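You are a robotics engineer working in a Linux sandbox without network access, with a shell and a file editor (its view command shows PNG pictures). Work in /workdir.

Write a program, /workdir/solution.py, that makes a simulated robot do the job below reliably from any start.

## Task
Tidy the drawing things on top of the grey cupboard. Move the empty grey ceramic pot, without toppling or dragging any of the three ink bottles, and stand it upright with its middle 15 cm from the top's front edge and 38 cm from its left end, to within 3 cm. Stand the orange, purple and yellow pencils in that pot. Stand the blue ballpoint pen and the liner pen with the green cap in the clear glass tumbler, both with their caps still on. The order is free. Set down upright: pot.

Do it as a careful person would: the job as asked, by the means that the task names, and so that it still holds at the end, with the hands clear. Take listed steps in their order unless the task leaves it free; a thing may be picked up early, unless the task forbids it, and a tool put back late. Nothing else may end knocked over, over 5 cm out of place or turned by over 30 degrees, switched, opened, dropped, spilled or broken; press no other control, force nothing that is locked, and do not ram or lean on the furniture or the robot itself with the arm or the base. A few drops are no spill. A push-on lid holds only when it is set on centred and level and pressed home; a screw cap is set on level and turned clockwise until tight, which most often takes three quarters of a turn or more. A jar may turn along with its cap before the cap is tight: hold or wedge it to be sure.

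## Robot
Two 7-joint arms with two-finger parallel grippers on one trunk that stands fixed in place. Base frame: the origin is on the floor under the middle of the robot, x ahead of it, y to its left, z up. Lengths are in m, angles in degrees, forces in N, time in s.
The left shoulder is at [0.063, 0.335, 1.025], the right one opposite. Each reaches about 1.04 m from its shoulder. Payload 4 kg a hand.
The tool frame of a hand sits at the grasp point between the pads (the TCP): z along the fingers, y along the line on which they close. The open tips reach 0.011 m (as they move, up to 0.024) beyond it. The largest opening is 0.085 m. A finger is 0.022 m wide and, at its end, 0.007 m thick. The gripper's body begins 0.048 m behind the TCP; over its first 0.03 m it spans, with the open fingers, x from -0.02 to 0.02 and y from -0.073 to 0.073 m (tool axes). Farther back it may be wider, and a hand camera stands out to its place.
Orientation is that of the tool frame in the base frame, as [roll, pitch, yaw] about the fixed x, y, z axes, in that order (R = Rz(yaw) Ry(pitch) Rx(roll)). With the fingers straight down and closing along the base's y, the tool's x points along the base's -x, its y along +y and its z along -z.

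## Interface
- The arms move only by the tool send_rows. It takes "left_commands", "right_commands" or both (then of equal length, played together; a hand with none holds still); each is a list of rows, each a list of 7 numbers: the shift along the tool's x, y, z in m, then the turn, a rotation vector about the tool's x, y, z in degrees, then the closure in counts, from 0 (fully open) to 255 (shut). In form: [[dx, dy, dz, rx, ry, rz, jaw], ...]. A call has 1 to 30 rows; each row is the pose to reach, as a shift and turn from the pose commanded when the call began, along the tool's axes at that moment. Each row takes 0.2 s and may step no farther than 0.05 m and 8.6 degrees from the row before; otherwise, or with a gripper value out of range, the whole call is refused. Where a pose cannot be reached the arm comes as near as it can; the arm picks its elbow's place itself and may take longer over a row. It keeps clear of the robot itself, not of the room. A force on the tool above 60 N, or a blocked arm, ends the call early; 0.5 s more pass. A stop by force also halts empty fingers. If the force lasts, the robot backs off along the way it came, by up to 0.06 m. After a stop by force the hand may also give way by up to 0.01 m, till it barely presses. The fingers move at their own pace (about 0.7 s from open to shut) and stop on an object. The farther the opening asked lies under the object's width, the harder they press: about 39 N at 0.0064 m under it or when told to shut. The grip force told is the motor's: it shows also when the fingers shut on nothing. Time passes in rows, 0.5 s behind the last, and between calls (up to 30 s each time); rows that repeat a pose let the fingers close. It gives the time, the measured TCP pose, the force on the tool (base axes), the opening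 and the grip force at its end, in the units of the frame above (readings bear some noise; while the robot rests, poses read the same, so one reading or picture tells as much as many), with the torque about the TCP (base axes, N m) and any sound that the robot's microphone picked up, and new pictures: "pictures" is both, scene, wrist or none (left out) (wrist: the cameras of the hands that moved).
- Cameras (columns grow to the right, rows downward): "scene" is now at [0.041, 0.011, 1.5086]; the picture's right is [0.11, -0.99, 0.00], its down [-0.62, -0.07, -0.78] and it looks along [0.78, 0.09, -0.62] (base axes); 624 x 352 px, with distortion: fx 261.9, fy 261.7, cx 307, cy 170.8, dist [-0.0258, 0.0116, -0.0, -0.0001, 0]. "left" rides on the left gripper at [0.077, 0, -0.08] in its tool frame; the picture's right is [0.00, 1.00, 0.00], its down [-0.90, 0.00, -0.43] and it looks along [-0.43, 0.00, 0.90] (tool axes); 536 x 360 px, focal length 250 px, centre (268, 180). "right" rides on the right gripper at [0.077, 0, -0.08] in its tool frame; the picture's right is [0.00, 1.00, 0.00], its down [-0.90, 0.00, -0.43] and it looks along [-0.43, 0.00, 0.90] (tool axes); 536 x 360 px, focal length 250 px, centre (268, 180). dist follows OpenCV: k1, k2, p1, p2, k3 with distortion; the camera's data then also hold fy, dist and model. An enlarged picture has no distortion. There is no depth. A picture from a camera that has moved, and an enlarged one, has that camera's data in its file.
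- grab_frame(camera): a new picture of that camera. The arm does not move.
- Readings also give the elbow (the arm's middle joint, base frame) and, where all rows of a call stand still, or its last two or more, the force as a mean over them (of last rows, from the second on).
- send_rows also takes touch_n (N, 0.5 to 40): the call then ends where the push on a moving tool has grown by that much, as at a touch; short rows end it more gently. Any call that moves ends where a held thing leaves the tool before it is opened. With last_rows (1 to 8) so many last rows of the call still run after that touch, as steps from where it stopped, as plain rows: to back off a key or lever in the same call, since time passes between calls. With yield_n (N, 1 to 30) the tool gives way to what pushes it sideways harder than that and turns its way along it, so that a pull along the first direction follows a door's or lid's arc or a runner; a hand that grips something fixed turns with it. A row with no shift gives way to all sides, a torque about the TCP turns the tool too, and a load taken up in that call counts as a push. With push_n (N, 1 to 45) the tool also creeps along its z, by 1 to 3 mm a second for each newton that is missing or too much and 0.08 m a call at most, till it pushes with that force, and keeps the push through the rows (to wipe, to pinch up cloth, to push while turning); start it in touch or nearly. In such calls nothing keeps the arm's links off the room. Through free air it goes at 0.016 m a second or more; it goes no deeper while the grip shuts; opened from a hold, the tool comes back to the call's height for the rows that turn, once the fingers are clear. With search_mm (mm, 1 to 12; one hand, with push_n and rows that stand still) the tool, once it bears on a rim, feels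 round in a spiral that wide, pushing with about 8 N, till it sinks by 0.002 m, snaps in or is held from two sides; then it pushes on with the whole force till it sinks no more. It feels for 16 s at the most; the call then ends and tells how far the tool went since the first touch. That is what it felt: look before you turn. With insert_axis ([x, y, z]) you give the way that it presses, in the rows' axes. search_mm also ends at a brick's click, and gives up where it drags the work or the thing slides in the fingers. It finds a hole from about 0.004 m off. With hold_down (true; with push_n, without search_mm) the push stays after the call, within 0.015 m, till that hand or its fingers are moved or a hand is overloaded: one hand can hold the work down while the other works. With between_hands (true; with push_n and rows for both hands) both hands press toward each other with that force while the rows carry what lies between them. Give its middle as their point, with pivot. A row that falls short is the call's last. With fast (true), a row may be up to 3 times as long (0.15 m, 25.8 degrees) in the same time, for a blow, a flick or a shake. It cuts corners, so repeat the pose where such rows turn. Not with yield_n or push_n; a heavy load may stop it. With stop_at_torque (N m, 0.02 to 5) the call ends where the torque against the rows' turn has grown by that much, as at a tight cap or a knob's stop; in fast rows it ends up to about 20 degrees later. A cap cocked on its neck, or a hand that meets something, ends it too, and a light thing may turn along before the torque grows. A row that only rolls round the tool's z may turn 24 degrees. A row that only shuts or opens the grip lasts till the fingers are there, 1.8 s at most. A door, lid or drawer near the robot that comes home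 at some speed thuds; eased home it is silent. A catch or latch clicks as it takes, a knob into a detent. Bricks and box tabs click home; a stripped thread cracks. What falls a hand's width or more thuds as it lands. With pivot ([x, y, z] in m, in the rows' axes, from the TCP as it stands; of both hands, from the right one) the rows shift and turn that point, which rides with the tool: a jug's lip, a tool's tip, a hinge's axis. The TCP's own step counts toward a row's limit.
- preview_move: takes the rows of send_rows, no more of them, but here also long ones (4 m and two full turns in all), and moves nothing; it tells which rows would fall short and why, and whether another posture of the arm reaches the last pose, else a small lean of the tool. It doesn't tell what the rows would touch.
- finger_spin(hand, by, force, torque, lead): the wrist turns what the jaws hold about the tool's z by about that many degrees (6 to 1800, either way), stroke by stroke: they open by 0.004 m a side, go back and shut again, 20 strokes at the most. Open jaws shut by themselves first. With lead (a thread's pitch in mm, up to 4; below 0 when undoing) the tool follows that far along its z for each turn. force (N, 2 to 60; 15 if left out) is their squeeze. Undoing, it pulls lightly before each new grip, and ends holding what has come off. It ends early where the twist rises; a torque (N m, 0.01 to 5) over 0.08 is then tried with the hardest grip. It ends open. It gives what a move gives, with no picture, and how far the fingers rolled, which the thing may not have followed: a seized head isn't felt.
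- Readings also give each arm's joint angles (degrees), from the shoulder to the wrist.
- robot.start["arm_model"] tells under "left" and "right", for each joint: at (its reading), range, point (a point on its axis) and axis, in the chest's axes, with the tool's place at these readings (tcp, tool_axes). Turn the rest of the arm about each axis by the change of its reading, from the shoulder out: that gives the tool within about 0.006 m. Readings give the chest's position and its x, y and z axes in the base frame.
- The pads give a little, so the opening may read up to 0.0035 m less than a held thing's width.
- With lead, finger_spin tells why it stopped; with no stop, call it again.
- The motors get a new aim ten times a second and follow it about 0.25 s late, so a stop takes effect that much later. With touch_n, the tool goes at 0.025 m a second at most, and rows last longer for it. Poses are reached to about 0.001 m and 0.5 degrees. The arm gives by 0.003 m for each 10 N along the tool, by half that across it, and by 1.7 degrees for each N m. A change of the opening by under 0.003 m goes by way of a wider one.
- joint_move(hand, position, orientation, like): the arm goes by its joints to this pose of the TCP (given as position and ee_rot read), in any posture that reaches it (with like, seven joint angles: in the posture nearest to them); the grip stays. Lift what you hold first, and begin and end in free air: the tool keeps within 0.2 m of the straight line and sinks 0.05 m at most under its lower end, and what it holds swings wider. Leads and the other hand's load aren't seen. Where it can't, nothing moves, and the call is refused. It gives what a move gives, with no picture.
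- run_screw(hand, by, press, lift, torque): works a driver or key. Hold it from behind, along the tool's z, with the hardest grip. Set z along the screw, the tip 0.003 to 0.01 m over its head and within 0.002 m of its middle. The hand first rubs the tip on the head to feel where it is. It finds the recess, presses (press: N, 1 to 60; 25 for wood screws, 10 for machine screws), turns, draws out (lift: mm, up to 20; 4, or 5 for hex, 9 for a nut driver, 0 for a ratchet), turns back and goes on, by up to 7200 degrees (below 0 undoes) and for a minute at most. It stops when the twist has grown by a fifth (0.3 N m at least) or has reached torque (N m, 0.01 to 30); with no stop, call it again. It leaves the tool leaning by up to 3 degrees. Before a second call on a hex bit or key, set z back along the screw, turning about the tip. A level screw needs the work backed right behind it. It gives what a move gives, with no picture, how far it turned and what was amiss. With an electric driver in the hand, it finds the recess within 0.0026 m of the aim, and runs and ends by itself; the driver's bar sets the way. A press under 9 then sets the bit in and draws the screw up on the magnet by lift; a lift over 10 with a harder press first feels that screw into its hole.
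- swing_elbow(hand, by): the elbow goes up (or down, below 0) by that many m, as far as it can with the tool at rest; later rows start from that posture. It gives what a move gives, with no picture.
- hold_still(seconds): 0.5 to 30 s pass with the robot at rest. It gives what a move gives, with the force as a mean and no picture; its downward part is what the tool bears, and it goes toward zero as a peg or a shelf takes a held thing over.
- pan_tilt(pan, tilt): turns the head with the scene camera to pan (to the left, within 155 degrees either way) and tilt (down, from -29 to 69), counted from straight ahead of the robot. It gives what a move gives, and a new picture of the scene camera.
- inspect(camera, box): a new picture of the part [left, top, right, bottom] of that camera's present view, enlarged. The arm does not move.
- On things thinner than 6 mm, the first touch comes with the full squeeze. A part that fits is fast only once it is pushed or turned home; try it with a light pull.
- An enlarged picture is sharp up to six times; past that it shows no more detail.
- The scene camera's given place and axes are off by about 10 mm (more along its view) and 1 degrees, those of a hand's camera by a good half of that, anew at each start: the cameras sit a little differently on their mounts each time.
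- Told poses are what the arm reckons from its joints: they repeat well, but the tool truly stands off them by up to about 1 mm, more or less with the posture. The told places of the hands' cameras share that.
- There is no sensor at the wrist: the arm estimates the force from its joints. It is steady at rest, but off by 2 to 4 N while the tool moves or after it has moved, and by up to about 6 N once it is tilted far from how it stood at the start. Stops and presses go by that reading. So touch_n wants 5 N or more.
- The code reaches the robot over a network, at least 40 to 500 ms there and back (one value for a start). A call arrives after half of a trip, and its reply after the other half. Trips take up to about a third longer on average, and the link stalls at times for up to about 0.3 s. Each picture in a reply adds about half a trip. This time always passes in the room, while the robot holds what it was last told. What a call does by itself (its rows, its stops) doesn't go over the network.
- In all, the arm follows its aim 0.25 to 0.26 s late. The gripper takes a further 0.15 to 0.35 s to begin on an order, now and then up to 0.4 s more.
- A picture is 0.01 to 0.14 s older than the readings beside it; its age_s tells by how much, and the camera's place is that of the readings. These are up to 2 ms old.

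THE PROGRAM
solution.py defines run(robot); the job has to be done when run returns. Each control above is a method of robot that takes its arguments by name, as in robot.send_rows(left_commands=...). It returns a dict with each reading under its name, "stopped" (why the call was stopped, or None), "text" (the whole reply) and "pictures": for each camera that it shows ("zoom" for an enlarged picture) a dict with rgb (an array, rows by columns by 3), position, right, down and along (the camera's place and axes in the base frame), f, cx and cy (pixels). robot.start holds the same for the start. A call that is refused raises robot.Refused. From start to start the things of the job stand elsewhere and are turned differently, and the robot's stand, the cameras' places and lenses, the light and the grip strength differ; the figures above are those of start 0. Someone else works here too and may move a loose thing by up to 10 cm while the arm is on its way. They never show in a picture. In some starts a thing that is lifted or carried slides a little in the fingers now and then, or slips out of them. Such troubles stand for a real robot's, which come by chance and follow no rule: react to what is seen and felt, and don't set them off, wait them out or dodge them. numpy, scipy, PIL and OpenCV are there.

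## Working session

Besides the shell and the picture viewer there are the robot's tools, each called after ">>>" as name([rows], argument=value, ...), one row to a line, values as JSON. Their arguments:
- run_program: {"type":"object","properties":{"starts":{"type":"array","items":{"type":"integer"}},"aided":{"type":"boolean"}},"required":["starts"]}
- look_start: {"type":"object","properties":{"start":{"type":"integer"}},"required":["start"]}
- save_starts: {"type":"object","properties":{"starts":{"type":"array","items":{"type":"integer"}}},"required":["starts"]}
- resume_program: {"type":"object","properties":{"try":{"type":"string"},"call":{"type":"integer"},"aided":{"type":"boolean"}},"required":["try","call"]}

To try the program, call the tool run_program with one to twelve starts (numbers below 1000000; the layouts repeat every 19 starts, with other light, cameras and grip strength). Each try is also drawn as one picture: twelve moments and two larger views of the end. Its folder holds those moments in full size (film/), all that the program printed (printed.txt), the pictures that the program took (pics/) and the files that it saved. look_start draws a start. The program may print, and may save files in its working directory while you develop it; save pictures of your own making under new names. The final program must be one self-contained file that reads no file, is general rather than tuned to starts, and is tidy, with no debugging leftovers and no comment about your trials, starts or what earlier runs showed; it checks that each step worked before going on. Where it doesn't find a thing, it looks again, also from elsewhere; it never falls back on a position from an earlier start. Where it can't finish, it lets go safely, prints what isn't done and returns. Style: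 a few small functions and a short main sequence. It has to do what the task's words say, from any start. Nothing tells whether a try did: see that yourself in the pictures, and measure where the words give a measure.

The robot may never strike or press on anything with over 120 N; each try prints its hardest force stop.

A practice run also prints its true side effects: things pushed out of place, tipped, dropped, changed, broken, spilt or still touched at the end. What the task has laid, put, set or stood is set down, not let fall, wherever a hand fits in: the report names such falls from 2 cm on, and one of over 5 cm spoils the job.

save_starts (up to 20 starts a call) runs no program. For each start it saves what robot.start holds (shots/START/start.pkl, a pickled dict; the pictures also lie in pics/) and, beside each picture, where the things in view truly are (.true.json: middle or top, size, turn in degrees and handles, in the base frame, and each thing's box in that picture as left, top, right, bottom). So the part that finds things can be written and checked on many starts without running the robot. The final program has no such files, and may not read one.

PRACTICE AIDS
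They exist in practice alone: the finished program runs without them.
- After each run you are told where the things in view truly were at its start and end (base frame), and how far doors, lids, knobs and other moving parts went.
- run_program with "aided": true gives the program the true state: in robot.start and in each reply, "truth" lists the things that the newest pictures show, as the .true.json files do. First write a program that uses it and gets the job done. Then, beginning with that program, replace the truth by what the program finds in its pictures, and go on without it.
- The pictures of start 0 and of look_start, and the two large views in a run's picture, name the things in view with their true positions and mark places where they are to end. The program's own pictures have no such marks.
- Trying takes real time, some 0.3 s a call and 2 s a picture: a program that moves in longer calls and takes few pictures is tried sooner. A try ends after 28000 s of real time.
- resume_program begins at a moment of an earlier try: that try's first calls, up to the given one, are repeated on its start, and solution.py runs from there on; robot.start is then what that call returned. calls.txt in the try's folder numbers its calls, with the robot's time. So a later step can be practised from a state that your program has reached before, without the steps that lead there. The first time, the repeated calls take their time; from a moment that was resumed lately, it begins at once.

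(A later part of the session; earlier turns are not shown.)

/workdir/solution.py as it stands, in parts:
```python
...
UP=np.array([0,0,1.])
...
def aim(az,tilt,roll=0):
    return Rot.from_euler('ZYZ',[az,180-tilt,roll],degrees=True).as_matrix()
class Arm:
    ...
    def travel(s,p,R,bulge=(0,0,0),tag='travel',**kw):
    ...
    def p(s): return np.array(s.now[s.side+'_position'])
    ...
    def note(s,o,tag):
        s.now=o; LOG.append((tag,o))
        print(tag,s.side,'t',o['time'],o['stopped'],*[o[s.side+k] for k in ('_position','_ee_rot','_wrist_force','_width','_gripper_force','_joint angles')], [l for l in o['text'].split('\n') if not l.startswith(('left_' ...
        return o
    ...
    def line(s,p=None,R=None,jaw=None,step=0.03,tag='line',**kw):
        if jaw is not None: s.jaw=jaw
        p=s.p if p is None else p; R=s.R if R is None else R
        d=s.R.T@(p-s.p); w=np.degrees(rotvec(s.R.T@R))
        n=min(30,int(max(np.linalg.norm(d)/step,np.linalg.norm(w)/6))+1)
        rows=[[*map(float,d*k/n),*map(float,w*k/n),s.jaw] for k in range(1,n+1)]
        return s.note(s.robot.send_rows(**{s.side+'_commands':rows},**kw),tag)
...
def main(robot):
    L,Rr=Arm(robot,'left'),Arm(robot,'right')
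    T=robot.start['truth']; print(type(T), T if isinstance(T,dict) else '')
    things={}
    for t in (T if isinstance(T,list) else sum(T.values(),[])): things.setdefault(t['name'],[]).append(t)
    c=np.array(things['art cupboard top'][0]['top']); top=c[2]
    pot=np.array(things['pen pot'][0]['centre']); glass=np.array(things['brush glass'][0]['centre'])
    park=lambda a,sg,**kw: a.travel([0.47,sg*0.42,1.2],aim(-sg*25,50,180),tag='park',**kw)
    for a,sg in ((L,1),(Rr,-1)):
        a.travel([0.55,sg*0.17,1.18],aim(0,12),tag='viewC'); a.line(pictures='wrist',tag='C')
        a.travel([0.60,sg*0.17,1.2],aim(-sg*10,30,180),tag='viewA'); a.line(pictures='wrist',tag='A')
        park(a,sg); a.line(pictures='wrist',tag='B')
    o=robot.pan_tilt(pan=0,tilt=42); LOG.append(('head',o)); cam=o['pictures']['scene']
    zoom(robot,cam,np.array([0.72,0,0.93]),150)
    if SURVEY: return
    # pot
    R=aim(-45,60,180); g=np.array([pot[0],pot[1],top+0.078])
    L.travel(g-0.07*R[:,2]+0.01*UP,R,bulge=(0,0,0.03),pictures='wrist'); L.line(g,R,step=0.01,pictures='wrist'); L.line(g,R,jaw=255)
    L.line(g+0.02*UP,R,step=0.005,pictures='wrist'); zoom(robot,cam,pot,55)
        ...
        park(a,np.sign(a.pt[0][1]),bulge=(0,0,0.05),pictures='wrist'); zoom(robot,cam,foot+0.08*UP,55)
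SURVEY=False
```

View /workdir/dev/m.png

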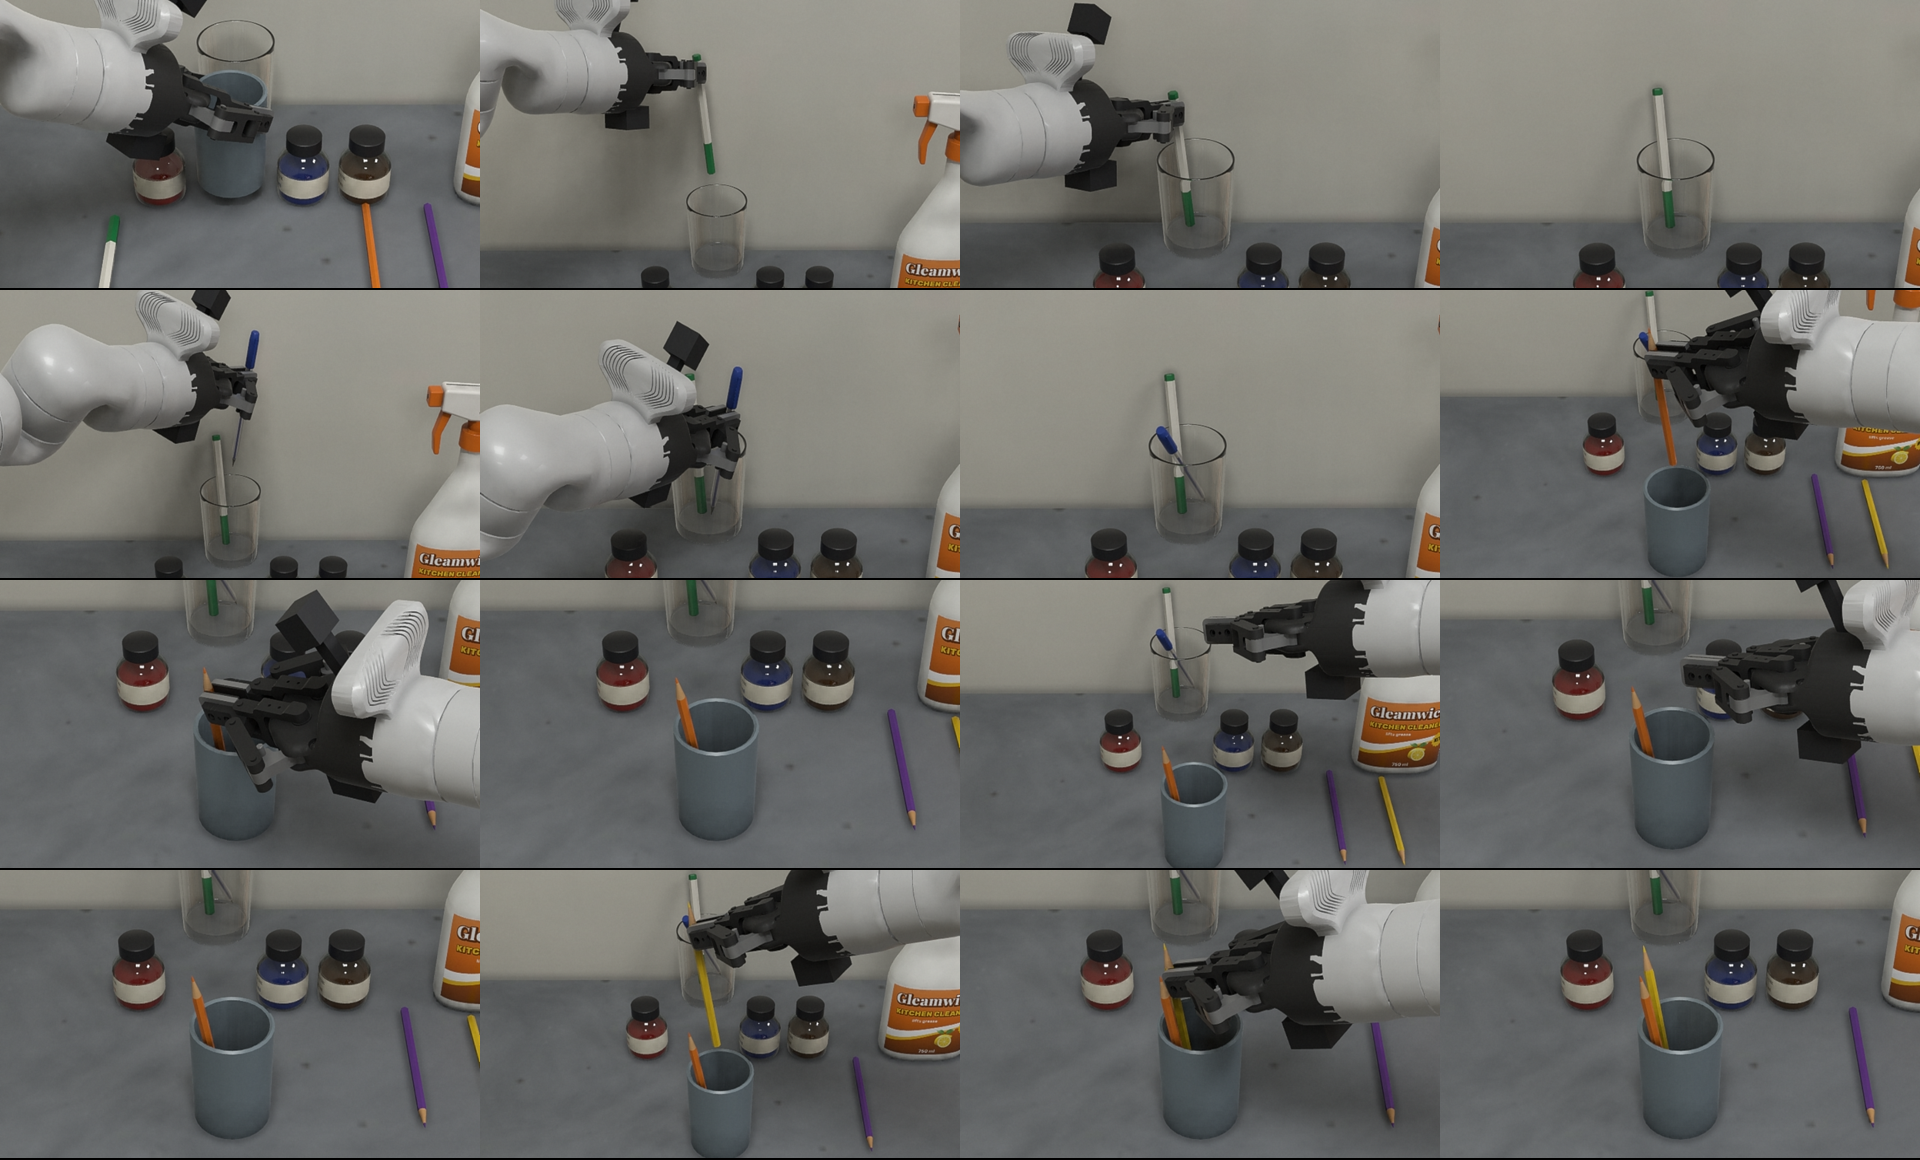

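```bash
cd /workdir; cp solution.py dev/proto1.py; grep -n -E "held thing|thud" runs/005_start0/printed.txt | cut -c1-330; sed -n '/^shut right t 162/,/^in right/p' runs/005_start0/printed.txt | cut -c1-200
python3 - <<'EOF'
s=open('solution.py').read()
a=s.index('    park=lambda')
s=s[:a]+'''    import builtins
    global print
    out=builtins.print; print=lambda *a,**k: None
    a=Rr
    def rel(dz,jaw,n=1,**kw):
        d=a.R.T@(dz*UP); a.jaw=jaw
        return a.note(robot.send_rows(right_commands=[[*map(float,d*k/n),0,0,0,jaw] for k in range(1,n+1)],**kw),'rel')
    ys=[-0.11,-0.17,-0.23]; n=0
    for tilt in (3,10,18):
      for back in (0,0.001):
        for jaw in (255,243):
          for i in range(2):
            k=n%3; n+=1
            g=c+[-0.105+0.03,ys[k],0]
            R=aim(0,tilt); at=lambda h: g+h*UP-0.02*R[:,2]
            a.jaw=180
            a.travel(at(0.04),R); a.line(at(0.010),R,step=0.015)
            rel(-0.014,180,14,touch_n=5); z0=a.p[2]
            if back: rel(back,180)
            o=rel(0,jaw); r1=(o['right_width'],o['right_gripper_force'],o['right_wrist_force'][2],round((a.p[2]-z0)*1000,1))
            o=rel(0.03,jaw,3); o=robot.hold_still(seconds=3); r2=(o['right_width'],o['right_gripper_force'])
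            out(tilt,back,jaw,'pencil',k,'z0',z0,r1,r2)
            rel(-0.029,jaw,6); rel(0,180); rel(0.03,180,2)
'''
open('solution.py','w').write(s)
EOF
```

```text
88:line right t 132.0 stopped in row 3 (right hand): the held thing left the tool; the commanded pose is now the measured one [0.6226, -0.1098, 0.9468] [179.8, 15.2, -179.9] [0.2, -2.1, -0.8] 0.0 31.4 [32.0, 35.0, 13.1, 78.8, -2.5, 52.8, 159.3] ['stopped in row 3 (right hand): the held thing left the tool; the commanded pose is 
110:above right t 170.5 stopped in row 12 (right hand): the held thing left the tool; the commanded pose is now the measured one [0.6351, -0.0334, 1.1482] [-154.8, -70.2, 33.3] [2.7, -1.0, 3.1] 0.0 31.4 [-12.5, 25.4, -25.4, 98.9, -86.8, 40.7, 109.2] ['heard: thud, thud', 'stopped in row 12 (right hand): the held thing left the t
125:line right t 196.5 stopped in row 3 (right hand): the held thing left the tool; the commanded pose is now the measured one [0.6227, -0.2305, 0.9428] [179.9, 15.5, 180.0] [-0.5, -0.3, 2.2] 0.0 30.7 [-7.0, 33.9, -30.1, 86.7, 26.8, 50.7, 148.5] ['stopped in row 3 (right hand): the held thing left the tool; the commanded pose is
shut right t 162.0 None [0.625, -0.1711, 0.9279] [179.7, 15.2, -179.7] [0.2, -0.3, 2.8] 0.008 39.3 [11.1, 34.1, -11.1, 84.6, 14.7, 48.1, 152.3] []
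line right t 163.9 None [0.6146, -0.1702, 1.0278] [180.0, 15.0, -180.0] [0.6, -1.5, 0.9] 0.008 38.5 [10.4, 28.4, -13.4, 75.2, 13.1, 63.5, 154.1] []
   ik [  6.  23.  -0. 101. -97.  49. 110.]
   rows 25
above right t 167.3 None [0.6109, -0.0869, 1.1471] [149.0, -39.1, 122.4] [0.1, -1.6, 2.4] 0.008 39.4 [-8.2, 28.8, -17.3, 70.1, -40.0, 70.4, 115.2] []
above right t 170.5 stopped in row 12 (right hand): the held thing left the tool; the commanded pose is now the measured one [0.6351, -0.0334, 1.1482] [-154.8, -70.2, 33.3] [2.7, -1.0, 3.1] 0.0 31.4 [
in right t 175.8 None [0.6381, -0.0324, 1.0379] [-147.7, -69.9, 24.3] [-1.4, -3.7, 3.0] 0.0 31.1 [-10.9, 36.3, -24.6, 108.1, -108.6, 41.4, 138.1] []
```

>>> run_program(starts=[0], aided=true)

```text
start 0: the program crashed; ended at 0 s after 0 calls; force stops 0; side effects: none; picture: runs/006_start0/film.png
truly, at the start (base frame, m): pen pot middle [0.78, 0.02, 0.945], turned 180.0 degrees; art cupboard top top [0.705, 0.0, 0.9], turned -90.0 degrees; coloured pencil middle [0.677, -0.11, 0.903], turned -90.0 degrees; coloured pencil middle [0.677, -0.17, 0.903], turned -90.0 degrees; coloured pencil middle [0.671, -0.23, 0.903], turned -90.0 degrees; liner pen middle [0.664, 0.13, 0.904], turned -90.0 degrees; brush glass middle [0.825, 0.235, 0.946], turned -136.0 degrees; ballpoint pen middle [0.6, 0.283, 0.904], turned -90.0 degrees; red ink bottle middle [0.78, 0.09, 0.93], turned 180.0 degrees; blue ink bottle middle [0.78, -0.05, 0.93], turned 180.0 degrees; brown ink bottle middle [0.78, -0.11, 0.93], turned 180.0 degrees; pen cap middle [0.601, 0.354, 0.905], turned -90.0 degrees; spray bottle trigger middle [0.78, -0.214, 1.125], turned to -0.0 degrees (shut 0.0, open 20.0)
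truly, at the end (base frame, m): pen pot middle [0.78, 0.02, 0.945], turned 180.0 degrees; art cupboard top top [0.705, 0.0, 0.9], turned -90.0 degrees; coloured pencil middle [0.677, -0.11, 0.903], turned -90.0 degrees; coloured pencil middle [0.677, -0.17, 0.903], turned -90.0 degrees; coloured pencil middle [0.671, -0.23, 0.903], turned -90.0 degrees; liner pen middle [0.664, 0.13, 0.904], turned -90.0 degrees; brush glass middle [0.825, 0.235, 0.946], turned -136.0 degrees; ballpoint pen middle [0.6, 0.283, 0.904], turned -90.0 degrees; red ink bottle middle [0.78, 0.09, 0.93], turned 180.0 degrees; blue ink bottle middle [0.78, -0.05, 0.93], turned 180.0 degrees; brown ink bottle middle [0.78, -0.11, 0.93], turned 180.0 degrees; pen cap middle [0.601, 0.354, 0.905], turned -90.0 degrees; spray bottle trigger middle [0.78, -0.214, 1.125], turned to -0.0 degrees (shut 0.0, open 20.0)
truly, parts that move: spray bottle trigger turns from 0 (shut) to 20 (open) degrees: -0 at the start, -0 to -0 on the way, -0 at the end
Traceback (most recent call last):
  File "solution.py", line 97
    global print
    ^^^^^^^^^^^^
SyntaxError: name 'print' is used prior to global declaration
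```

```bash
cd /workdir; sed -i "s/^    global print$//; s/out=builtins.print; print=lambda \*a,\*\*k: None/out=builtins.print; globals()['print']=lambda *a,**k: None/" solution.py; python3 -m py_compile solution.py
```

```text
(no output)
```

>>> run_program(starts=[0], aided=true)

```text
start 0: the program ran to its end; ended at 363 s after 252 calls; force stops 0; side effects: none; picture: runs/007_start0/film.png
truly, at the start (base frame, m): pen pot middle [0.78, 0.02, 0.945], turned 180.0 degrees; art cupboard top top [0.705, 0.0, 0.9], turned -90.0 degrees; coloured pencil middle [0.677, -0.11, 0.903], turned -90.0 degrees; coloured pencil middle [0.677, -0.17, 0.903], turned -90.0 degrees; coloured pencil middle [0.671, -0.23, 0.903], turned -90.0 degrees; liner pen middle [0.664, 0.13, 0.904], turned -90.0 degrees; brush glass middle [0.825, 0.235, 0.946], turned -136.0 degrees; ballpoint pen middle [0.6, 0.283, 0.904], turned -90.0 degrees; red ink bottle middle [0.78, 0.09, 0.93], turned 180.0 degrees; blue ink bottle middle [0.78, -0.05, 0.93], turned 180.0 degrees; brown ink bottle middle [0.78, -0.11, 0.93], turned 180.0 degrees; pen cap middle [0.601, 0.354, 0.905], turned -90.0 degrees; spray bottle trigger middle [0.78, -0.214, 1.125], turned to -0.0 degrees (shut 0.0, open 20.0)
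truly, at the end (base frame, m): pen pot middle [0.78, 0.02, 0.945], turned 180.0 degrees; art cupboard top top [0.705, 0.0, 0.9], turned -90.0 degrees; coloured pencil middle [0.675, -0.113, 0.904], turned 90.0 degrees; coloured pencil middle [0.679, -0.181, 0.903], turned 89.0 degrees; coloured pencil middle [0.672, -0.226, 0.904], turned 89.0 degrees; liner pen middle [0.664, 0.13, 0.904], turned -90.0 degrees; brush glass middle [0.825, 0.235, 0.946], turned -136.0 degrees; ballpoint pen middle [0.6, 0.283, 0.904], turned -90.0 degrees; red ink bottle middle [0.78, 0.09, 0.93], turned 180.0 degrees; blue ink bottle middle [0.78, -0.05, 0.93], turned 180.0 degrees; brown ink bottle middle [0.78, -0.11, 0.93], turned 180.0 degrees; spray bottle middle [0.78, -0.25, 1.035], turned -90.0 degrees; ink bottle cap middle [0.78, -0.11, 0.957], turned 180.0 degrees; spray bottle trigger middle [0.78, -0.214, 1.125], turned to -0.0 degrees (shut 0.0, open 20.0); ink bottle cap middle [0.78, -0.05, 0.957], turned 180.0 degrees; ink bottle cap middle [0.78, 0.09, 0.957], turned 180.0 degrees
truly, parts that move: spray bottle trigger turns from 0 (shut) to 20 (open) degrees: -0 at the start, -0 to -0 on the way, -0 at the end
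<class 'list'> 
3 0 255 pencil 0 z0 0.9247 (0.008, 38.2, 0.2, np.float64(0.3)) (0.008, 39.1)
3 0 255 pencil 1 z0 0.9244 (0.008, 38.7, 0.5, np.float64(0.3)) (0.008, 39.1)
3 0 243 pencil 2 z0 0.9241 (0.008, 32.3, 2.3, np.float64(0.3)) (0.008, 32.4)
3 0 243 pencil 0 z0 0.9244 (0.008, 32.9, 1.9, np.float64(0.3)) (0.008, 32.7)
3 0.001 255 pencil 1 z0 0.9243 (0.008, 39.2, -1.6, np.float64(0.9)) (0.008, 38.6)
3 0.001 255 pencil 2 z0 0.9244 (0.008, 38.3, -1.3, np.float64(0.6)) (0.008, 38.7)
3 0.001 243 pencil 0 z0 0.9244 (0.008, 31.8, 1.7, np.float64(1.0)) (0.008, 31.8)
3 0.001 243 pencil 1 z0 0.9243 (0.008, 31.4, 1.3, np.float64(1.0)) (0.008, 31.6)
10 0 255 pencil 2 z0 0.9252 (0.008, 39.4, 2.2, np.float64(0.3)) (0.008, 38.2)
10 0 255 pencil 0 z0 0.9252 (0.008, 38.6, 1.2, np.float64(0.3)) (0.008, 38.8)
10 0 243 pencil 1 z0 0.9251 (0.0068, 33.9, 2.8, np.float64(1.2)) (0.0068, 34.3)
10 0 243 pencil 2 z0 0.9253 (0.0068, 34.9, 3.4, np.float64(0.4)) (0.0068, 34.4)
10 0.001 255 pencil 0 z0 0.9253 (0.0068, 38.4, 1.6, np.float64(1.2)) (0.0068, 39.2)
10 0.001 255 pencil 1 z0 0.9252 (0.0068, 39.2, 3.7, np.float64(2.8)) (0.0068, 38.2)
10 0.001 243 pencil 2 z0 0.9254 (0.0072, 33.7, 2.3, np.float64(1.7)) (0.0072, 33.3)
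10 0.001 243 pencil 0 z0 0.9252 (0.0068, 33.8, 1.1, np.float64(1.3)) (0.0068, 33.1)
18 0 255 pencil 1 z0 0.9257 (0.008, 39.2, -0.3, np.float64(0.3)) (0.0068, 38.8)
18 0 255 pencil 2 z0 0.9258 (0.0068, 38.4, 2.1, np.float64(0.7)) (0.0068, 38.9)
18 0 243 pencil 0 z0 0.926 (0.0068, 35.1, 1.0, np.float64(0.2)) (0.0068, 34.6)
18 0 243 pencil 1 z0 0.9258 (0.0068, 34.1, 2.7, np.float64(0.5)) (0.0068, 33.5)
18 0.001 255 pencil 2 z0 0.926 (0.0068, 38.8, 0.3, np.float64(1.0)) (0.0068, 39.0)
18 0.001 255 pencil 0 z0 0.9255 (0.0068, 38.8, 0.9, np.float64(1.5)) (0.0068, 38.7)
18 0.001 243 pencil 1 z0 0.9258 (0.0072, 33.5, 2.6, np.float64(1.7)) (0.0072, 33.7)
18 0.001 243 pencil 2 z0 0.9257 (0.0072, 34.4, 1.0, np.float64(1.1)) (0.0072, 34.3)
```

```bash
cd /workdir; cp dev/proto1.py solution.py; sed -i 's/^SURVEY=False/SURVEY=True\nprint=lambda *a,**k: None/' solution.py
python3 - <<'EOF'
import pickle, numpy as np, sys
from PIL import Image
st,log=pickle.load(open('runs/005_start4/log.pkl','rb'))
ims=[]
for i,(t,o) in enumerate(log):
    for c,p in o['pictures'].items():
        if c!='zoom' and t in('A','B','C','above','hover'): ims.append(Image.fromarray(p['rgb']))
M=Image.new('RGB',(450*4,302*3))
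for k,i in enumerate(ims[:12]): M.paste(i.resize((450,302)),(450*(k%4),302*(k//4)))
M.save('dev/m.png')
EOF
```

```text
(no output)
```

View /workdir/dev/m.png

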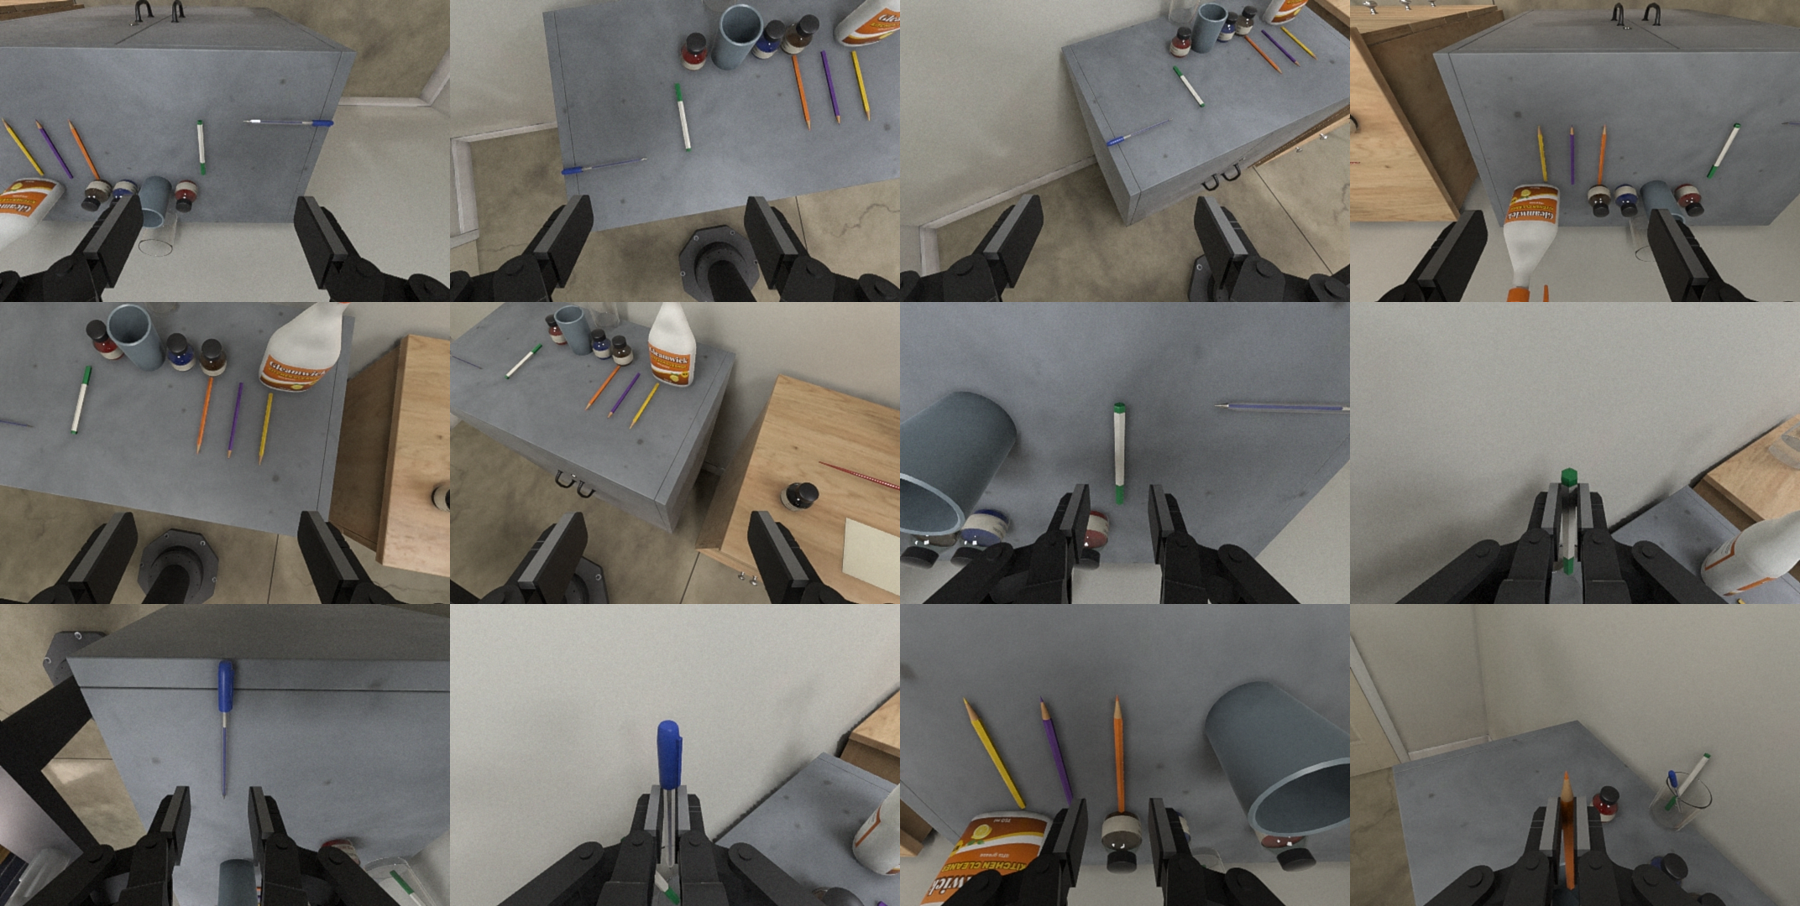

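```bash
cd /workdir; sed -i "s/aim(-sg\*25,50,180)/aim(-sg*35,65,180)/; s/\[0.60,sg\*0.17,1.2\],aim(-sg\*10,30,180)/[0.63,sg*0.17,1.22],aim(-sg*5,40,180)/; s/aim(0,12)/aim(0,8)/" solution.py; python3 -m py_compile solution.py
```

```text
(no output)
```

>>> run_program(starts=[1,2,3,4,6,8,12,14,15,17], aided=true)

```text
start 1: the program ran to its end; ended at 33 s after 24 calls; force stops 0; side effects: none; picture: runs/008_start1/film.png
truly, at the start (base frame, m): pen pot middle [0.83, 0.07, 0.945], turned 180.0 degrees; art cupboard top top [0.755, 0.05, 0.9], turned -90.0 degrees; coloured pencil middle [0.727, -0.06, 0.903], turned -90.0 degrees; coloured pencil middle [0.727, -0.12, 0.903], turned -90.0 degrees; coloured pencil middle [0.721, -0.18, 0.903], turned -90.0 degrees; liner pen middle [0.714, 0.18, 0.904], turned -90.0 degrees; brush glass middle [0.772, 0.3, 0.946], turned -153.0 degrees; ballpoint pen middle [0.65, 0.333, 0.904], turned -90.0 degrees; red ink bottle middle [0.83, 0.14, 0.93], turned 180.0 degrees; blue ink bottle middle [0.83, 0.0, 0.93], turned 180.0 degrees; brown ink bottle middle [0.83, -0.06, 0.93], turned 180.0 degrees; pen cap middle [0.651, 0.404, 0.905], turned -90.0 degrees
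truly, at the end (base frame, m): pen pot middle [0.83, 0.07, 0.945], turned 180.0 degrees; art cupboard top top [0.755, 0.05, 0.9], turned -90.0 degrees; coloured pencil middle [0.727, -0.06, 0.903], turned -90.0 degrees; coloured pencil middle [0.727, -0.12, 0.903], turned -90.0 degrees; coloured pencil middle [0.721, -0.18, 0.903], turned -90.0 degrees; liner pen middle [0.714, 0.18, 0.904], turned -90.0 degrees; brush glass middle [0.772, 0.3, 0.946], turned -153.0 degrees; ballpoint pen middle [0.65, 0.333, 0.904], turned -90.0 degrees; red ink bottle middle [0.83, 0.14, 0.93], turned 180.0 degrees; blue ink bottle middle [0.83, 0.0, 0.93], turned 180.0 degrees; brown ink bottle middle [0.83, -0.06, 0.93], turned 180.0 degrees; ink bottle cap middle [0.65, -0.55, 0.937], turned -90.0 degrees; pen cap middle [0.651, 0.404, 0.905], turned -90.0 degrees; black ink bottle middle [0.65, -0.55, 0.91], turned -90.0 degrees; spray bottle trigger middle [0.83, -0.164, 1.125], turned to -0.0 degrees (shut 0.0, open 20.0)
truly, parts that move: spray bottle trigger turns from 0 (shut) to 20 (open) degrees: -0 at the start, -0 to -0 on the way, -0 at the end

start 2: the program ran to its end; ended at 33 s after 24 calls; force stops 0; side effects: none; picture: runs/008_start2/film.png
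truly, at the start (base frame, m): pen pot middle [0.78, 0.07, 0.945], turned 180.0 degrees; art cupboard top top [0.705, 0.05, 0.9], turned -90.0 degrees; coloured pencil middle [0.677, -0.06, 0.903], turned -90.0 degrees; coloured pencil middle [0.677, -0.12, 0.903], turned -90.0 degrees; coloured pencil middle [0.671, -0.18, 0.903], turned -90.0 degrees; liner pen middle [0.664, 0.18, 0.904], turned -90.0 degrees; brush glass middle [0.778, 0.319, 0.946], turned -1.0 degrees; ballpoint pen middle [0.6, 0.333, 0.904], turned -90.0 degrees; red ink bottle middle [0.78, 0.14, 0.93], turned 180.0 degrees; blue ink bottle middle [0.78, 0.0, 0.93], turned 180.0 degrees; brown ink bottle middle [0.78, -0.06, 0.93], turned 180.0 degrees; pen cap middle [0.601, 0.404, 0.905], turned -90.0 degrees
truly, at the end (base frame, m): pen pot middle [0.78, 0.07, 0.945], turned 180.0 degrees; art cupboard top top [0.705, 0.05, 0.9], turned -90.0 degrees; coloured pencil middle [0.677, -0.06, 0.903], turned -90.0 degrees; coloured pencil middle [0.677, -0.12, 0.903], turned -90.0 degrees; coloured pencil middle [0.671, -0.18, 0.903], turned -90.0 degrees; liner pen middle [0.664, 0.18, 0.904], turned -90.0 degrees; brush glass middle [0.778, 0.319, 0.946], turned -1.0 degrees; ballpoint pen middle [0.6, 0.333, 0.904], turned -90.0 degrees; red ink bottle middle [0.78, 0.14, 0.93], turned 180.0 degrees; blue ink bottle middle [0.78, 0.0, 0.93], turned 180.0 degrees; brown ink bottle middle [0.78, -0.06, 0.93], turned 180.0 degrees; ink bottle cap middle [0.6, -0.55, 0.937], turned -90.0 degrees; pen cap middle [0.601, 0.404, 0.905], turned -90.0 degrees; black ink bottle middle [0.6, -0.55, 0.91], turned -90.0 degrees; spray bottle trigger middle [0.78, -0.164, 1.125], turned to -0.0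 degrees (shut 0.0, open 20.0); spray bottle middle [0.78, -0.2, 1.035], turned -90.0 degrees
truly, parts that move: spray bottle trigger turns from 0 (shut) to 20 (open) degrees: -0 at the start, -0 to -0 on the way, -0 at the end

start 3: the program ran to its end; ended at 39 s after 24 calls; force stops 0; side effects: none; picture: runs/008_start3/film.png
truly, at the start (base frame, m): pen pot middle [0.78, 0.02, 0.945], turned 180.0 degrees; art cupboard top top [0.705, 0.0, 0.9], turned -90.0 degrees; coloured pencil middle [0.677, -0.11, 0.903], turned -90.0 degrees; coloured pencil middle [0.677, -0.17, 0.903], turned -90.0 degrees; coloured pencil middle [0.671, -0.23, 0.903], turned -90.0 degrees; liner pen middle [0.664, 0.13, 0.904], turned -90.0 degrees; brush glass middle [0.891, 0.073, 0.946], turned -54.0 degrees; ballpoint pen middle [0.6, 0.283, 0.904], turned -90.0 degrees; red ink bottle middle [0.78, 0.09, 0.93], turned 180.0 degrees; blue ink bottle middle [0.78, -0.05, 0.93], turned 180.0 degrees; brown ink bottle middle [0.78, -0.11, 0.93], turned 180.0 degrees; pen cap middle [0.601, 0.354, 0.905], turned -90.0 degrees
truly, at the end (base frame, m): pen pot middle [0.78, 0.02, 0.945], turned 180.0 degrees; art cupboard top top [0.705, 0.0, 0.9], turned -90.0 degrees; coloured pencil middle [0.677, -0.11, 0.903], turned -90.0 degrees; coloured pencil middle [0.677, -0.17, 0.903], turned -90.0 degrees; coloured pencil middle [0.671, -0.23, 0.903], turned -90.0 degrees; liner pen middle [0.664, 0.13, 0.904], turned -90.0 degrees; brush glass middle [0.891, 0.073, 0.946], turned -54.0 degrees; ballpoint pen middle [0.6, 0.283, 0.904], turned -90.0 degrees; red ink bottle middle [0.78, 0.09, 0.93], turned 180.0 degrees; blue ink bottle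 middle [0.78, -0.05, 0.93], turned 180.0 degrees; brown ink bottle middle [0.78, -0.11, 0.93], turned 180.0 degrees; pen cap middle [0.601, 0.354, 0.905], turned -90.0 degrees; ink bottle cap middle [0.6, -0.6, 0.937], turned -90.0 degrees; black ink bottle middle [0.6, -0.6, 0.91], turned -90.0 degrees; spray bottle trigger middle [0.78, -0.214, 1.125], turned to -0.0 degrees (shut 0.0, open 20.0); spray bottle middle [0.78, -0.25, 1.035], turned -90.0 degrees
truly, parts that move: spray bottle trigger turns from 0 (shut) to 20 (open) degrees: -0 at the start, -0 to -0 on the way, -0 at the end

start 4: the program ran to its end; ended at 38 s after 24 calls; force stops 0; side effects: none; picture: runs/008_start4/film.png
truly, at the start (base frame, m): pen pot middle [0.83, 0.02, 0.945], turned 180.0 degrees; art cupboard top top [0.755, 0.0, 0.9], turned -90.0 degrees; coloured pencil middle [0.727, -0.11, 0.903], turned -90.0 degrees; coloured pencil middle [0.727, -0.17, 0.903], turned -90.0 degrees; coloured pencil middle [0.721, -0.23, 0.903], turned -90.0 degrees; liner pen middle [0.714, 0.13, 0.904], turned -90.0 degrees; brush glass middle [0.946, 0.016, 0.946], turned 179.0 degrees; ballpoint pen middle [0.65, 0.283, 0.904], turned -90.0 degrees; red ink bottle middle [0.83, 0.09, 0.93], turned 180.0 degrees; blue ink bottle middle [0.83, -0.05, 0.93], turned 180.0 degrees; brown ink bottle middle [0.83, -0.11, 0.93], turned 180.0 degrees
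truly, at the end (base frame, m): pen pot middle [0.83, 0.02, 0.945], turned 180.0 degrees; art cupboard top top [0.755, 0.0, 0.9], turned -90.0 degrees; coloured pencil middle [0.727, -0.11, 0.903], turned -90.0 degrees; coloured pencil middle [0.727, -0.17, 0.903], turned -90.0 degrees; coloured pencil middle [0.721, -0.23, 0.903], turned -90.0 degrees; liner pen middle [0.714, 0.13, 0.904], turned -90.0 degrees; brush glass middle [0.946, 0.016, 0.946], turned 179.0 degrees; ballpoint pen middle [0.65, 0.283, 0.904], turned -90.0 degrees; red ink bottle middle [0.83, 0.09, 0.93], turned 180.0 degrees; blue ink bottle middle [0.83, -0.05, 0.93], turned 180.0 degrees; brown ink bottle middle [0.83, -0.11, 0.93], turned 180.0 degrees; pen cap middle [0.651, 0.354, 0.905], turned -90.0 degrees; ink bottle cap middle [0.65, -0.6, 0.937], turned -90.0 degrees; black ink bottle middle [0.65, -0.6, 0.91], turned -90.0 degrees; spray bottle trigger middle [0.83, -0.214, 1.125], turned to -0.0 degrees (shut 0.0, open 20.0); spray bottle middle [0.83, -0.25, 1.035], turned -90.0 degrees
truly, parts that move: spray bottle trigger turns from 0 (shut) to 20 (open) degrees: -0 at the start, -0 to -0 on the way, -0 at the end

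start 6: the program ran to its end; ended at 41 s after 24 calls; force stops 0; side effects: none; picture: runs/008_start6/film.png
truly, at the start (base frame, m): pen pot middle [0.83, -0.03, 0.945], turned 180.0 degrees; art cupboard top top [0.755, -0.05, 0.9], turned -90.0 degrees; coloured pencil middle [0.727, -0.16, 0.903], turned -90.0 degrees; coloured pencil middle [0.727, -0.22, 0.903], turned -90.0 degrees; coloured pencil middle [0.721, -0.28, 0.903], turned -90.0 degrees; liner pen middle [0.714, 0.08, 0.904], turned -90.0 degrees; brush glass middle [0.926, 0.23, 0.946], turned -120.0 degrees; ballpoint pen middle [0.65, 0.233, 0.904], turned -90.0 degrees; red ink bottle middle [0.83, 0.04, 0.93], turned 180.0 degrees; blue ink bottle middle [0.83, -0.1, 0.93], turned 180.0 degrees; brown ink bottle middle [0.83, -0.16, 0.93], turned 180.0 degrees; pen cap middle [0.651, 0.304, 0.905], turned -90.0 degrees
truly, at the end (base frame, m): pen pot middle [0.83, -0.03, 0.945], turned 180.0 degrees; art cupboard top top [0.755, -0.05, 0.9], turned -90.0 degrees; coloured pencil middle [0.727, -0.16, 0.903], turned -90.0 degrees; coloured pencil middle [0.727, -0.22, 0.903], turned -90.0 degrees; coloured pencil middle [0.721, -0.28, 0.903], turned -90.0 degrees; liner pen middle [0.714, 0.08, 0.904], turned -90.0 degrees; brush glass middle [0.926, 0.23, 0.946], turned -120.0 degrees; ballpoint pen middle [0.65, 0.233, 0.904], turned -90.0 degrees; red ink bottle middle [0.83, 0.04, 0.93], turned 180.0 degrees; blue ink bottle middle [0.83, -0.1, 0.93], turned 180.0 degrees; brown ink bottle middle [0.83, -0.16, 0.93], turned 180.0 degrees; pen cap middle [0.651, 0.304, 0.905], turned -90.0 degrees; ink bottle cap middle [0.65, -0.65, 0.937], turned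 -90.0 degrees; spray bottle trigger middle [0.83, -0.264, 1.125], turned to -0.0 degrees (shut 0.0, open 20.0); black ink bottle middle [0.65, -0.65, 0.91], turned -90.0 degrees; spray bottle middle [0.83, -0.3, 1.035], turned -90.0 degrees
truly, parts that move: spray bottle trigger turns from 0 (shut) to 20 (open) degrees: -0 at the start, -0 to -0 on the way, -0 at the end

start 8: the program ran to its end; ended at 32 s after 24 calls; force stops 0; side effects: none; picture: runs/008_start8/film.png
truly, at the start (base frame, m): pen pot middle [0.78, 0.07, 0.945], turned 180.0 degrees; art cupboard top top [0.705, 0.05, 0.9], turned -90.0 degrees; coloured pencil middle [0.677, -0.06, 0.903], turned -90.0 degrees; coloured pencil middle [0.677, -0.12, 0.903], turned -90.0 degrees; coloured pencil middle [0.671, -0.18, 0.903], turned -90.0 degrees; liner pen middle [0.664, 0.18, 0.904], turned -90.0 degrees; brush glass middle [0.898, 0.27, 0.946], turned -84.0 degrees; ballpoint pen middle [0.6, 0.333, 0.904], turned -90.0 degrees; red ink bottle middle [0.78, 0.14, 0.93], turned 180.0 degrees; blue ink bottle middle [0.78, 0.0, 0.93], turned 180.0 degrees; brown ink bottle middle [0.78, -0.06, 0.93], turned 180.0 degrees; spray bottle trigger middle [0.78, -0.164, 1.125], turned to -0.0 degrees (shut 0.0, open 20.0)
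truly, at the end (base frame, m): pen pot middle [0.78, 0.07, 0.945], turned 180.0 degrees; art cupboard top top [0.705, 0.05, 0.9], turned -90.0 degrees; coloured pencil middle [0.677, -0.06, 0.903], turned -90.0 degrees; coloured pencil middle [0.677, -0.12, 0.903], turned -90.0 degrees; coloured pencil middle [0.671, -0.18, 0.903], turned -90.0 degrees; liner pen middle [0.664, 0.18, 0.904], turned -90.0 degrees; brush glass middle [0.898, 0.27, 0.946], turned -84.0 degrees; ballpoint pen middle [0.6, 0.333, 0.904], turned -90.0 degrees; red ink bottle middle [0.78, 0.14, 0.93], turned 180.0 degrees; blue ink bottle middle [0.78, 0.0, 0.93], turned 180.0 degrees; brown ink bottle middle [0.78, -0.06, 0.93], turned 180.0 degrees; ink bottle cap middle [0.6, -0.55, 0.937], turned -90.0 degrees; pen cap middle [0.601, 0.404, 0.905], turned -90.0 degrees; black ink bottle middle [0.6, -0.55, 0.91], turned -90.0 degrees; spray bottle trigger middle [0.78, -0.164, 1.125], turned to -0.0 degrees (shut 0.0, open 20.0); spray bottle middle [0.78, -0.2, 1.035], turned -90.0 degrees
truly, parts that move: spray bottle trigger turns from 0 (shut) to 20 (open) degrees: -0 at the start, -0 to -0 on the way, -0 at the end

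start 12: the program ran to its end; ended at 32 s after 24 calls; force stops 0; side effects: none; picture: runs/008_start12/film.png
truly, at the start (base frame, m): pen pot middle [0.78, 0.02, 0.945], turned -180.0 degrees; art cupboard top top [0.705, 0.0, 0.9], turned -90.0 degrees; coloured pencil middle [0.677, -0.11, 0.903], turned -90.0 degrees; coloured pencil middle [0.677, -0.17, 0.903], turned -90.0 degrees; coloured pencil middle [0.672, -0.23, 0.903], turned -90.0 degrees; liner pen middle [0.664, 0.13, 0.904], turned -90.0 degrees; brush glass middle [0.878, 0.108, 0.946], turned -97.0 degrees; ballpoint pen middle [0.6, 0.283, 0.904], turned -90.0 degrees; red ink bottle middle [0.78, 0.09, 0.93], turned 180.0 degrees; blue ink bottle middle [0.78, -0.05, 0.93], turned 180.0 degrees; brown ink bottle middle [0.78, -0.11, 0.93], turned 180.0 degrees; pen cap middle [0.601, 0.355, 0.905], turned -90.0 degrees; spray bottle trigger middle [0.78, -0.213, 1.125], turned to -0.0 degrees (shut 0.0, open 20.0)
truly, at the end (base frame, m): pen pot middle [0.78, 0.02, 0.945], turned -180.0 degrees; art cupboard top top [0.705, 0.0, 0.9], turned -90.0 degrees; coloured pencil middle [0.677, -0.11, 0.903], turned -90.0 degrees; coloured pencil middle [0.677, -0.17, 0.903], turned -90.0 degrees; coloured pencil middle [0.672, -0.23, 0.903], turned -90.0 degrees; liner pen middle [0.664, 0.13, 0.904], turned -90.0 degrees; brush glass middle [0.878, 0.108, 0.946], turned -97.0 degrees; ballpoint pen middle [0.6, 0.283, 0.904], turned -90.0 degrees; red ink bottle middle [0.78, 0.09, 0.93], turned 180.0 degrees; blue ink bottle middle [0.78, -0.05, 0.93], turned 180.0 degrees; brown ink bottle middle [0.78, -0.11, 0.93], turned 180.0 degrees; pen cap middle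 [0.601, 0.355, 0.905], turned -90.0 degrees; ink bottle cap middle [0.6, -0.6, 0.937], turned -90.0 degrees; black ink bottle middle [0.6, -0.6, 0.91], turned -90.0 degrees; spray bottle trigger middle [0.78, -0.213, 1.125], turned to -0.0 degrees (shut 0.0, open 20.0); spray bottle middle [0.78, -0.25, 1.035], turned -90.0 degrees
truly, parts that move: spray bottle trigger turns from 0 (shut) to 20 (open) degrees: -0 at the start, -0 to -0 on the way, -0 at the end

start 14: the program ran to its end; ended at 43 s after 24 calls; force stops 0; side effects: none; picture: runs/008_start14/film.png
truly, at the start (base frame, m): pen pot middle [0.83, 0.02, 0.945], turned 180.0 degrees; art cupboard top top [0.755, 0.0, 0.9], turned -90.0 degrees; coloured pencil middle [0.727, -0.11, 0.903], turned -90.0 degrees; coloured pencil middle [0.727, -0.17, 0.903], turned -90.0 degrees; coloured pencil middle [0.721, -0.23, 0.903], turned -90.0 degrees; liner pen middle [0.714, 0.13, 0.904], turned -90.0 degrees; brush glass middle [0.762, 0.244, 0.946], turned 140.0 degrees; ballpoint pen middle [0.65, 0.283, 0.904], turned -90.0 degrees; red ink bottle middle [0.83, 0.09, 0.93], turned 180.0 degrees; blue ink bottle middle [0.83, -0.05, 0.93], turned 180.0 degrees; brown ink bottle middle [0.83, -0.11, 0.93], turned 180.0 degrees
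truly, at the end (base frame, m): pen pot middle [0.83, 0.02, 0.945], turned 180.0 degrees; art cupboard top top [0.755, 0.0, 0.9], turned -90.0 degrees; coloured pencil middle [0.727, -0.11, 0.903], turned -90.0 degrees; coloured pencil middle [0.727, -0.17, 0.903], turned -90.0 degrees; coloured pencil middle [0.721, -0.23, 0.903], turned -90.0 degrees; liner pen middle [0.714, 0.13, 0.904], turned -90.0 degrees; brush glass middle [0.762, 0.244, 0.946], turned 140.0 degrees; ballpoint pen middle [0.65, 0.283, 0.904], turned -90.0 degrees; red ink bottle middle [0.83, 0.09, 0.93], turned 180.0 degrees; blue ink bottle middle [0.83, -0.05, 0.93], turned 180.0 degrees; brown ink bottle middle [0.83, -0.11, 0.93], turned 180.0 degrees; pen cap middle [0.651, 0.354, 0.905], turned -90.0 degrees; ink bottle cap middle [0.65, -0.6, 0.937], turned -90.0 degrees; black ink bottle middle [0.65, -0.6, 0.91], turned -90.0 degrees; spray bottle trigger middle [0.83, -0.214, 1.125], turned to -0.0 degrees (shut 0.0, open 20.0); spray bottle middle [0.83, -0.25, 1.035], turned -90.0 degrees
truly, parts that move: spray bottle trigger turns from 0 (shut) to 20 (open) degrees: -0 at the start, -0 to -0 on the way, -0 at the end

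start 15: the program ran to its end; ended at 36 s after 24 calls; force stops 0; side effects: none; picture: runs/008_start15/film.png
truly, at the start (base frame, m): pen pot middle [0.78, -0.03, 0.945], turned -180.0 degrees; art cupboard top top [0.705, -0.05, 0.9], turned -90.0 degrees; coloured pencil middle [0.677, -0.16, 0.903], turned -90.0 degrees; coloured pencil middle [0.677, -0.22, 0.903], turned -90.0 degrees; coloured pencil middle [0.672, -0.28, 0.903], turned -90.0 degrees; liner pen middle [0.664, 0.08, 0.904], turned -90.0 degrees; brush glass middle [0.838, 0.148, 0.946], turned 92.0 degrees; ballpoint pen middle [0.6, 0.233, 0.904], turned -90.0 degrees; red ink bottle middle [0.78, 0.04, 0.93], turned 180.0 degrees; blue ink bottle middle [0.78, -0.1, 0.93], turned 180.0 degrees; brown ink bottle middle [0.78, -0.16, 0.93], turned 180.0 degrees
truly, at the end (base frame, m): pen pot middle [0.78, -0.03, 0.945], turned -180.0 degrees; art cupboard top top [0.705, -0.05, 0.9], turned -90.0 degrees; coloured pencil middle [0.677, -0.16, 0.903], turned -90.0 degrees; coloured pencil middle [0.677, -0.22, 0.903], turned -90.0 degrees; coloured pencil middle [0.672, -0.28, 0.903], turned -90.0 degrees; liner pen middle [0.664, 0.08, 0.904], turned -90.0 degrees; brush glass middle [0.838, 0.148, 0.946], turned 92.0 degrees; ballpoint pen middle [0.6, 0.233, 0.904], turned -90.0 degrees; red ink bottle middle [0.78, 0.04, 0.93], turned 180.0 degrees; blue ink bottle middle [0.78, -0.1, 0.93], turned 180.0 degrees; brown ink bottle middle [0.78, -0.16, 0.93], turned 180.0 degrees; pen cap middle [0.601, 0.305, 0.905], turned -90.0 degrees; spray bottle trigger middle [0.78, -0.263, 1.125], turned to -0.0 degrees (shut 0.0, open 20.0); ink bottle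 cap middle [0.6, -0.65, 0.937], turned -90.0 degrees; spray bottle middle [0.78, -0.3, 1.035], turned -90.0 degrees; black ink bottle middle [0.6, -0.65, 0.91], turned -90.0 degrees
truly, parts that move: spray bottle trigger turns from 0 (shut) to 20 (open) degrees: -0 at the start, -0 to -0 on the way, -0 at the end

start 17: the program ran to its end; ended at 39 s after 24 calls; force stops 0; side effects: none; picture: runs/008_start17/film.png
truly, at the start (base frame, m): pen pot middle [0.78, 0.07, 0.945], turned 180.0 degrees; art cupboard top top [0.705, 0.05, 0.9], turned -90.0 degrees; coloured pencil middle [0.677, -0.06, 0.903], turned -90.0 degrees; coloured pencil middle [0.677, -0.12, 0.903], turned -90.0 degrees; coloured pencil middle [0.671, -0.18, 0.903], turned -90.0 degrees; liner pen middle [0.664, 0.18, 0.904], turned -90.0 degrees; brush glass middle [0.86, 0.35, 0.946], turned -55.0 degrees; ballpoint pen middle [0.6, 0.333, 0.904], turned -90.0 degrees; red ink bottle middle [0.78, 0.14, 0.93], turned 180.0 degrees; blue ink bottle middle [0.78, 0.0, 0.93], turned 180.0 degrees; brown ink bottle middle [0.78, -0.06, 0.93], turned 180.0 degrees; pen cap middle [0.601, 0.404, 0.905], turned -90.0 degrees; pen cap middle [0.717, 0.18, 0.904], turned -90.0 degrees
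truly, at the end (base frame, m): pen pot middle [0.78, 0.07, 0.945], turned 180.0 degrees; art cupboard top top [0.705, 0.05, 0.9], turned -90.0 degrees; coloured pencil middle [0.677, -0.06, 0.903], turned -90.0 degrees; coloured pencil middle [0.677, -0.12, 0.903], turned -90.0 degrees; coloured pencil middle [0.671, -0.18, 0.903], turned -90.0 degrees; liner pen middle [0.664, 0.18, 0.904], turned -90.0 degrees; brush glass middle [0.86, 0.35, 0.946], turned -55.0 degrees; ballpoint pen middle [0.6, 0.333, 0.904], turned -90.0 degrees; red ink bottle middle [0.78, 0.14, 0.93], turned 180.0 degrees; blue ink bottle middle [0.78, 0.0, 0.93], turned 180.0 degrees; brown ink bottle middle [0.78, -0.06, 0.93], turned 180.0 degrees; ink bottle cap middle [0.6, -0.55, 0.937], turned -90.0 degrees; pen cap middle [0.601, 0.404, 0.905], turned -90.0 degrees; black ink bottle middle [0.6, -0.55, 0.91], turned -90.0 degrees; spray bottle trigger middle [0.78, -0.164, 1.125], turned to -0.0 degrees (shut 0.0, open 20.0); spray bottle middle [0.78, -0.2, 1.035], turned -90.0 degrees
truly, parts that move: spray bottle trigger turns from 0 (shut) to 20 (open) degrees: -0 at the start, -0 to -0 on the way, -0 at the end
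```

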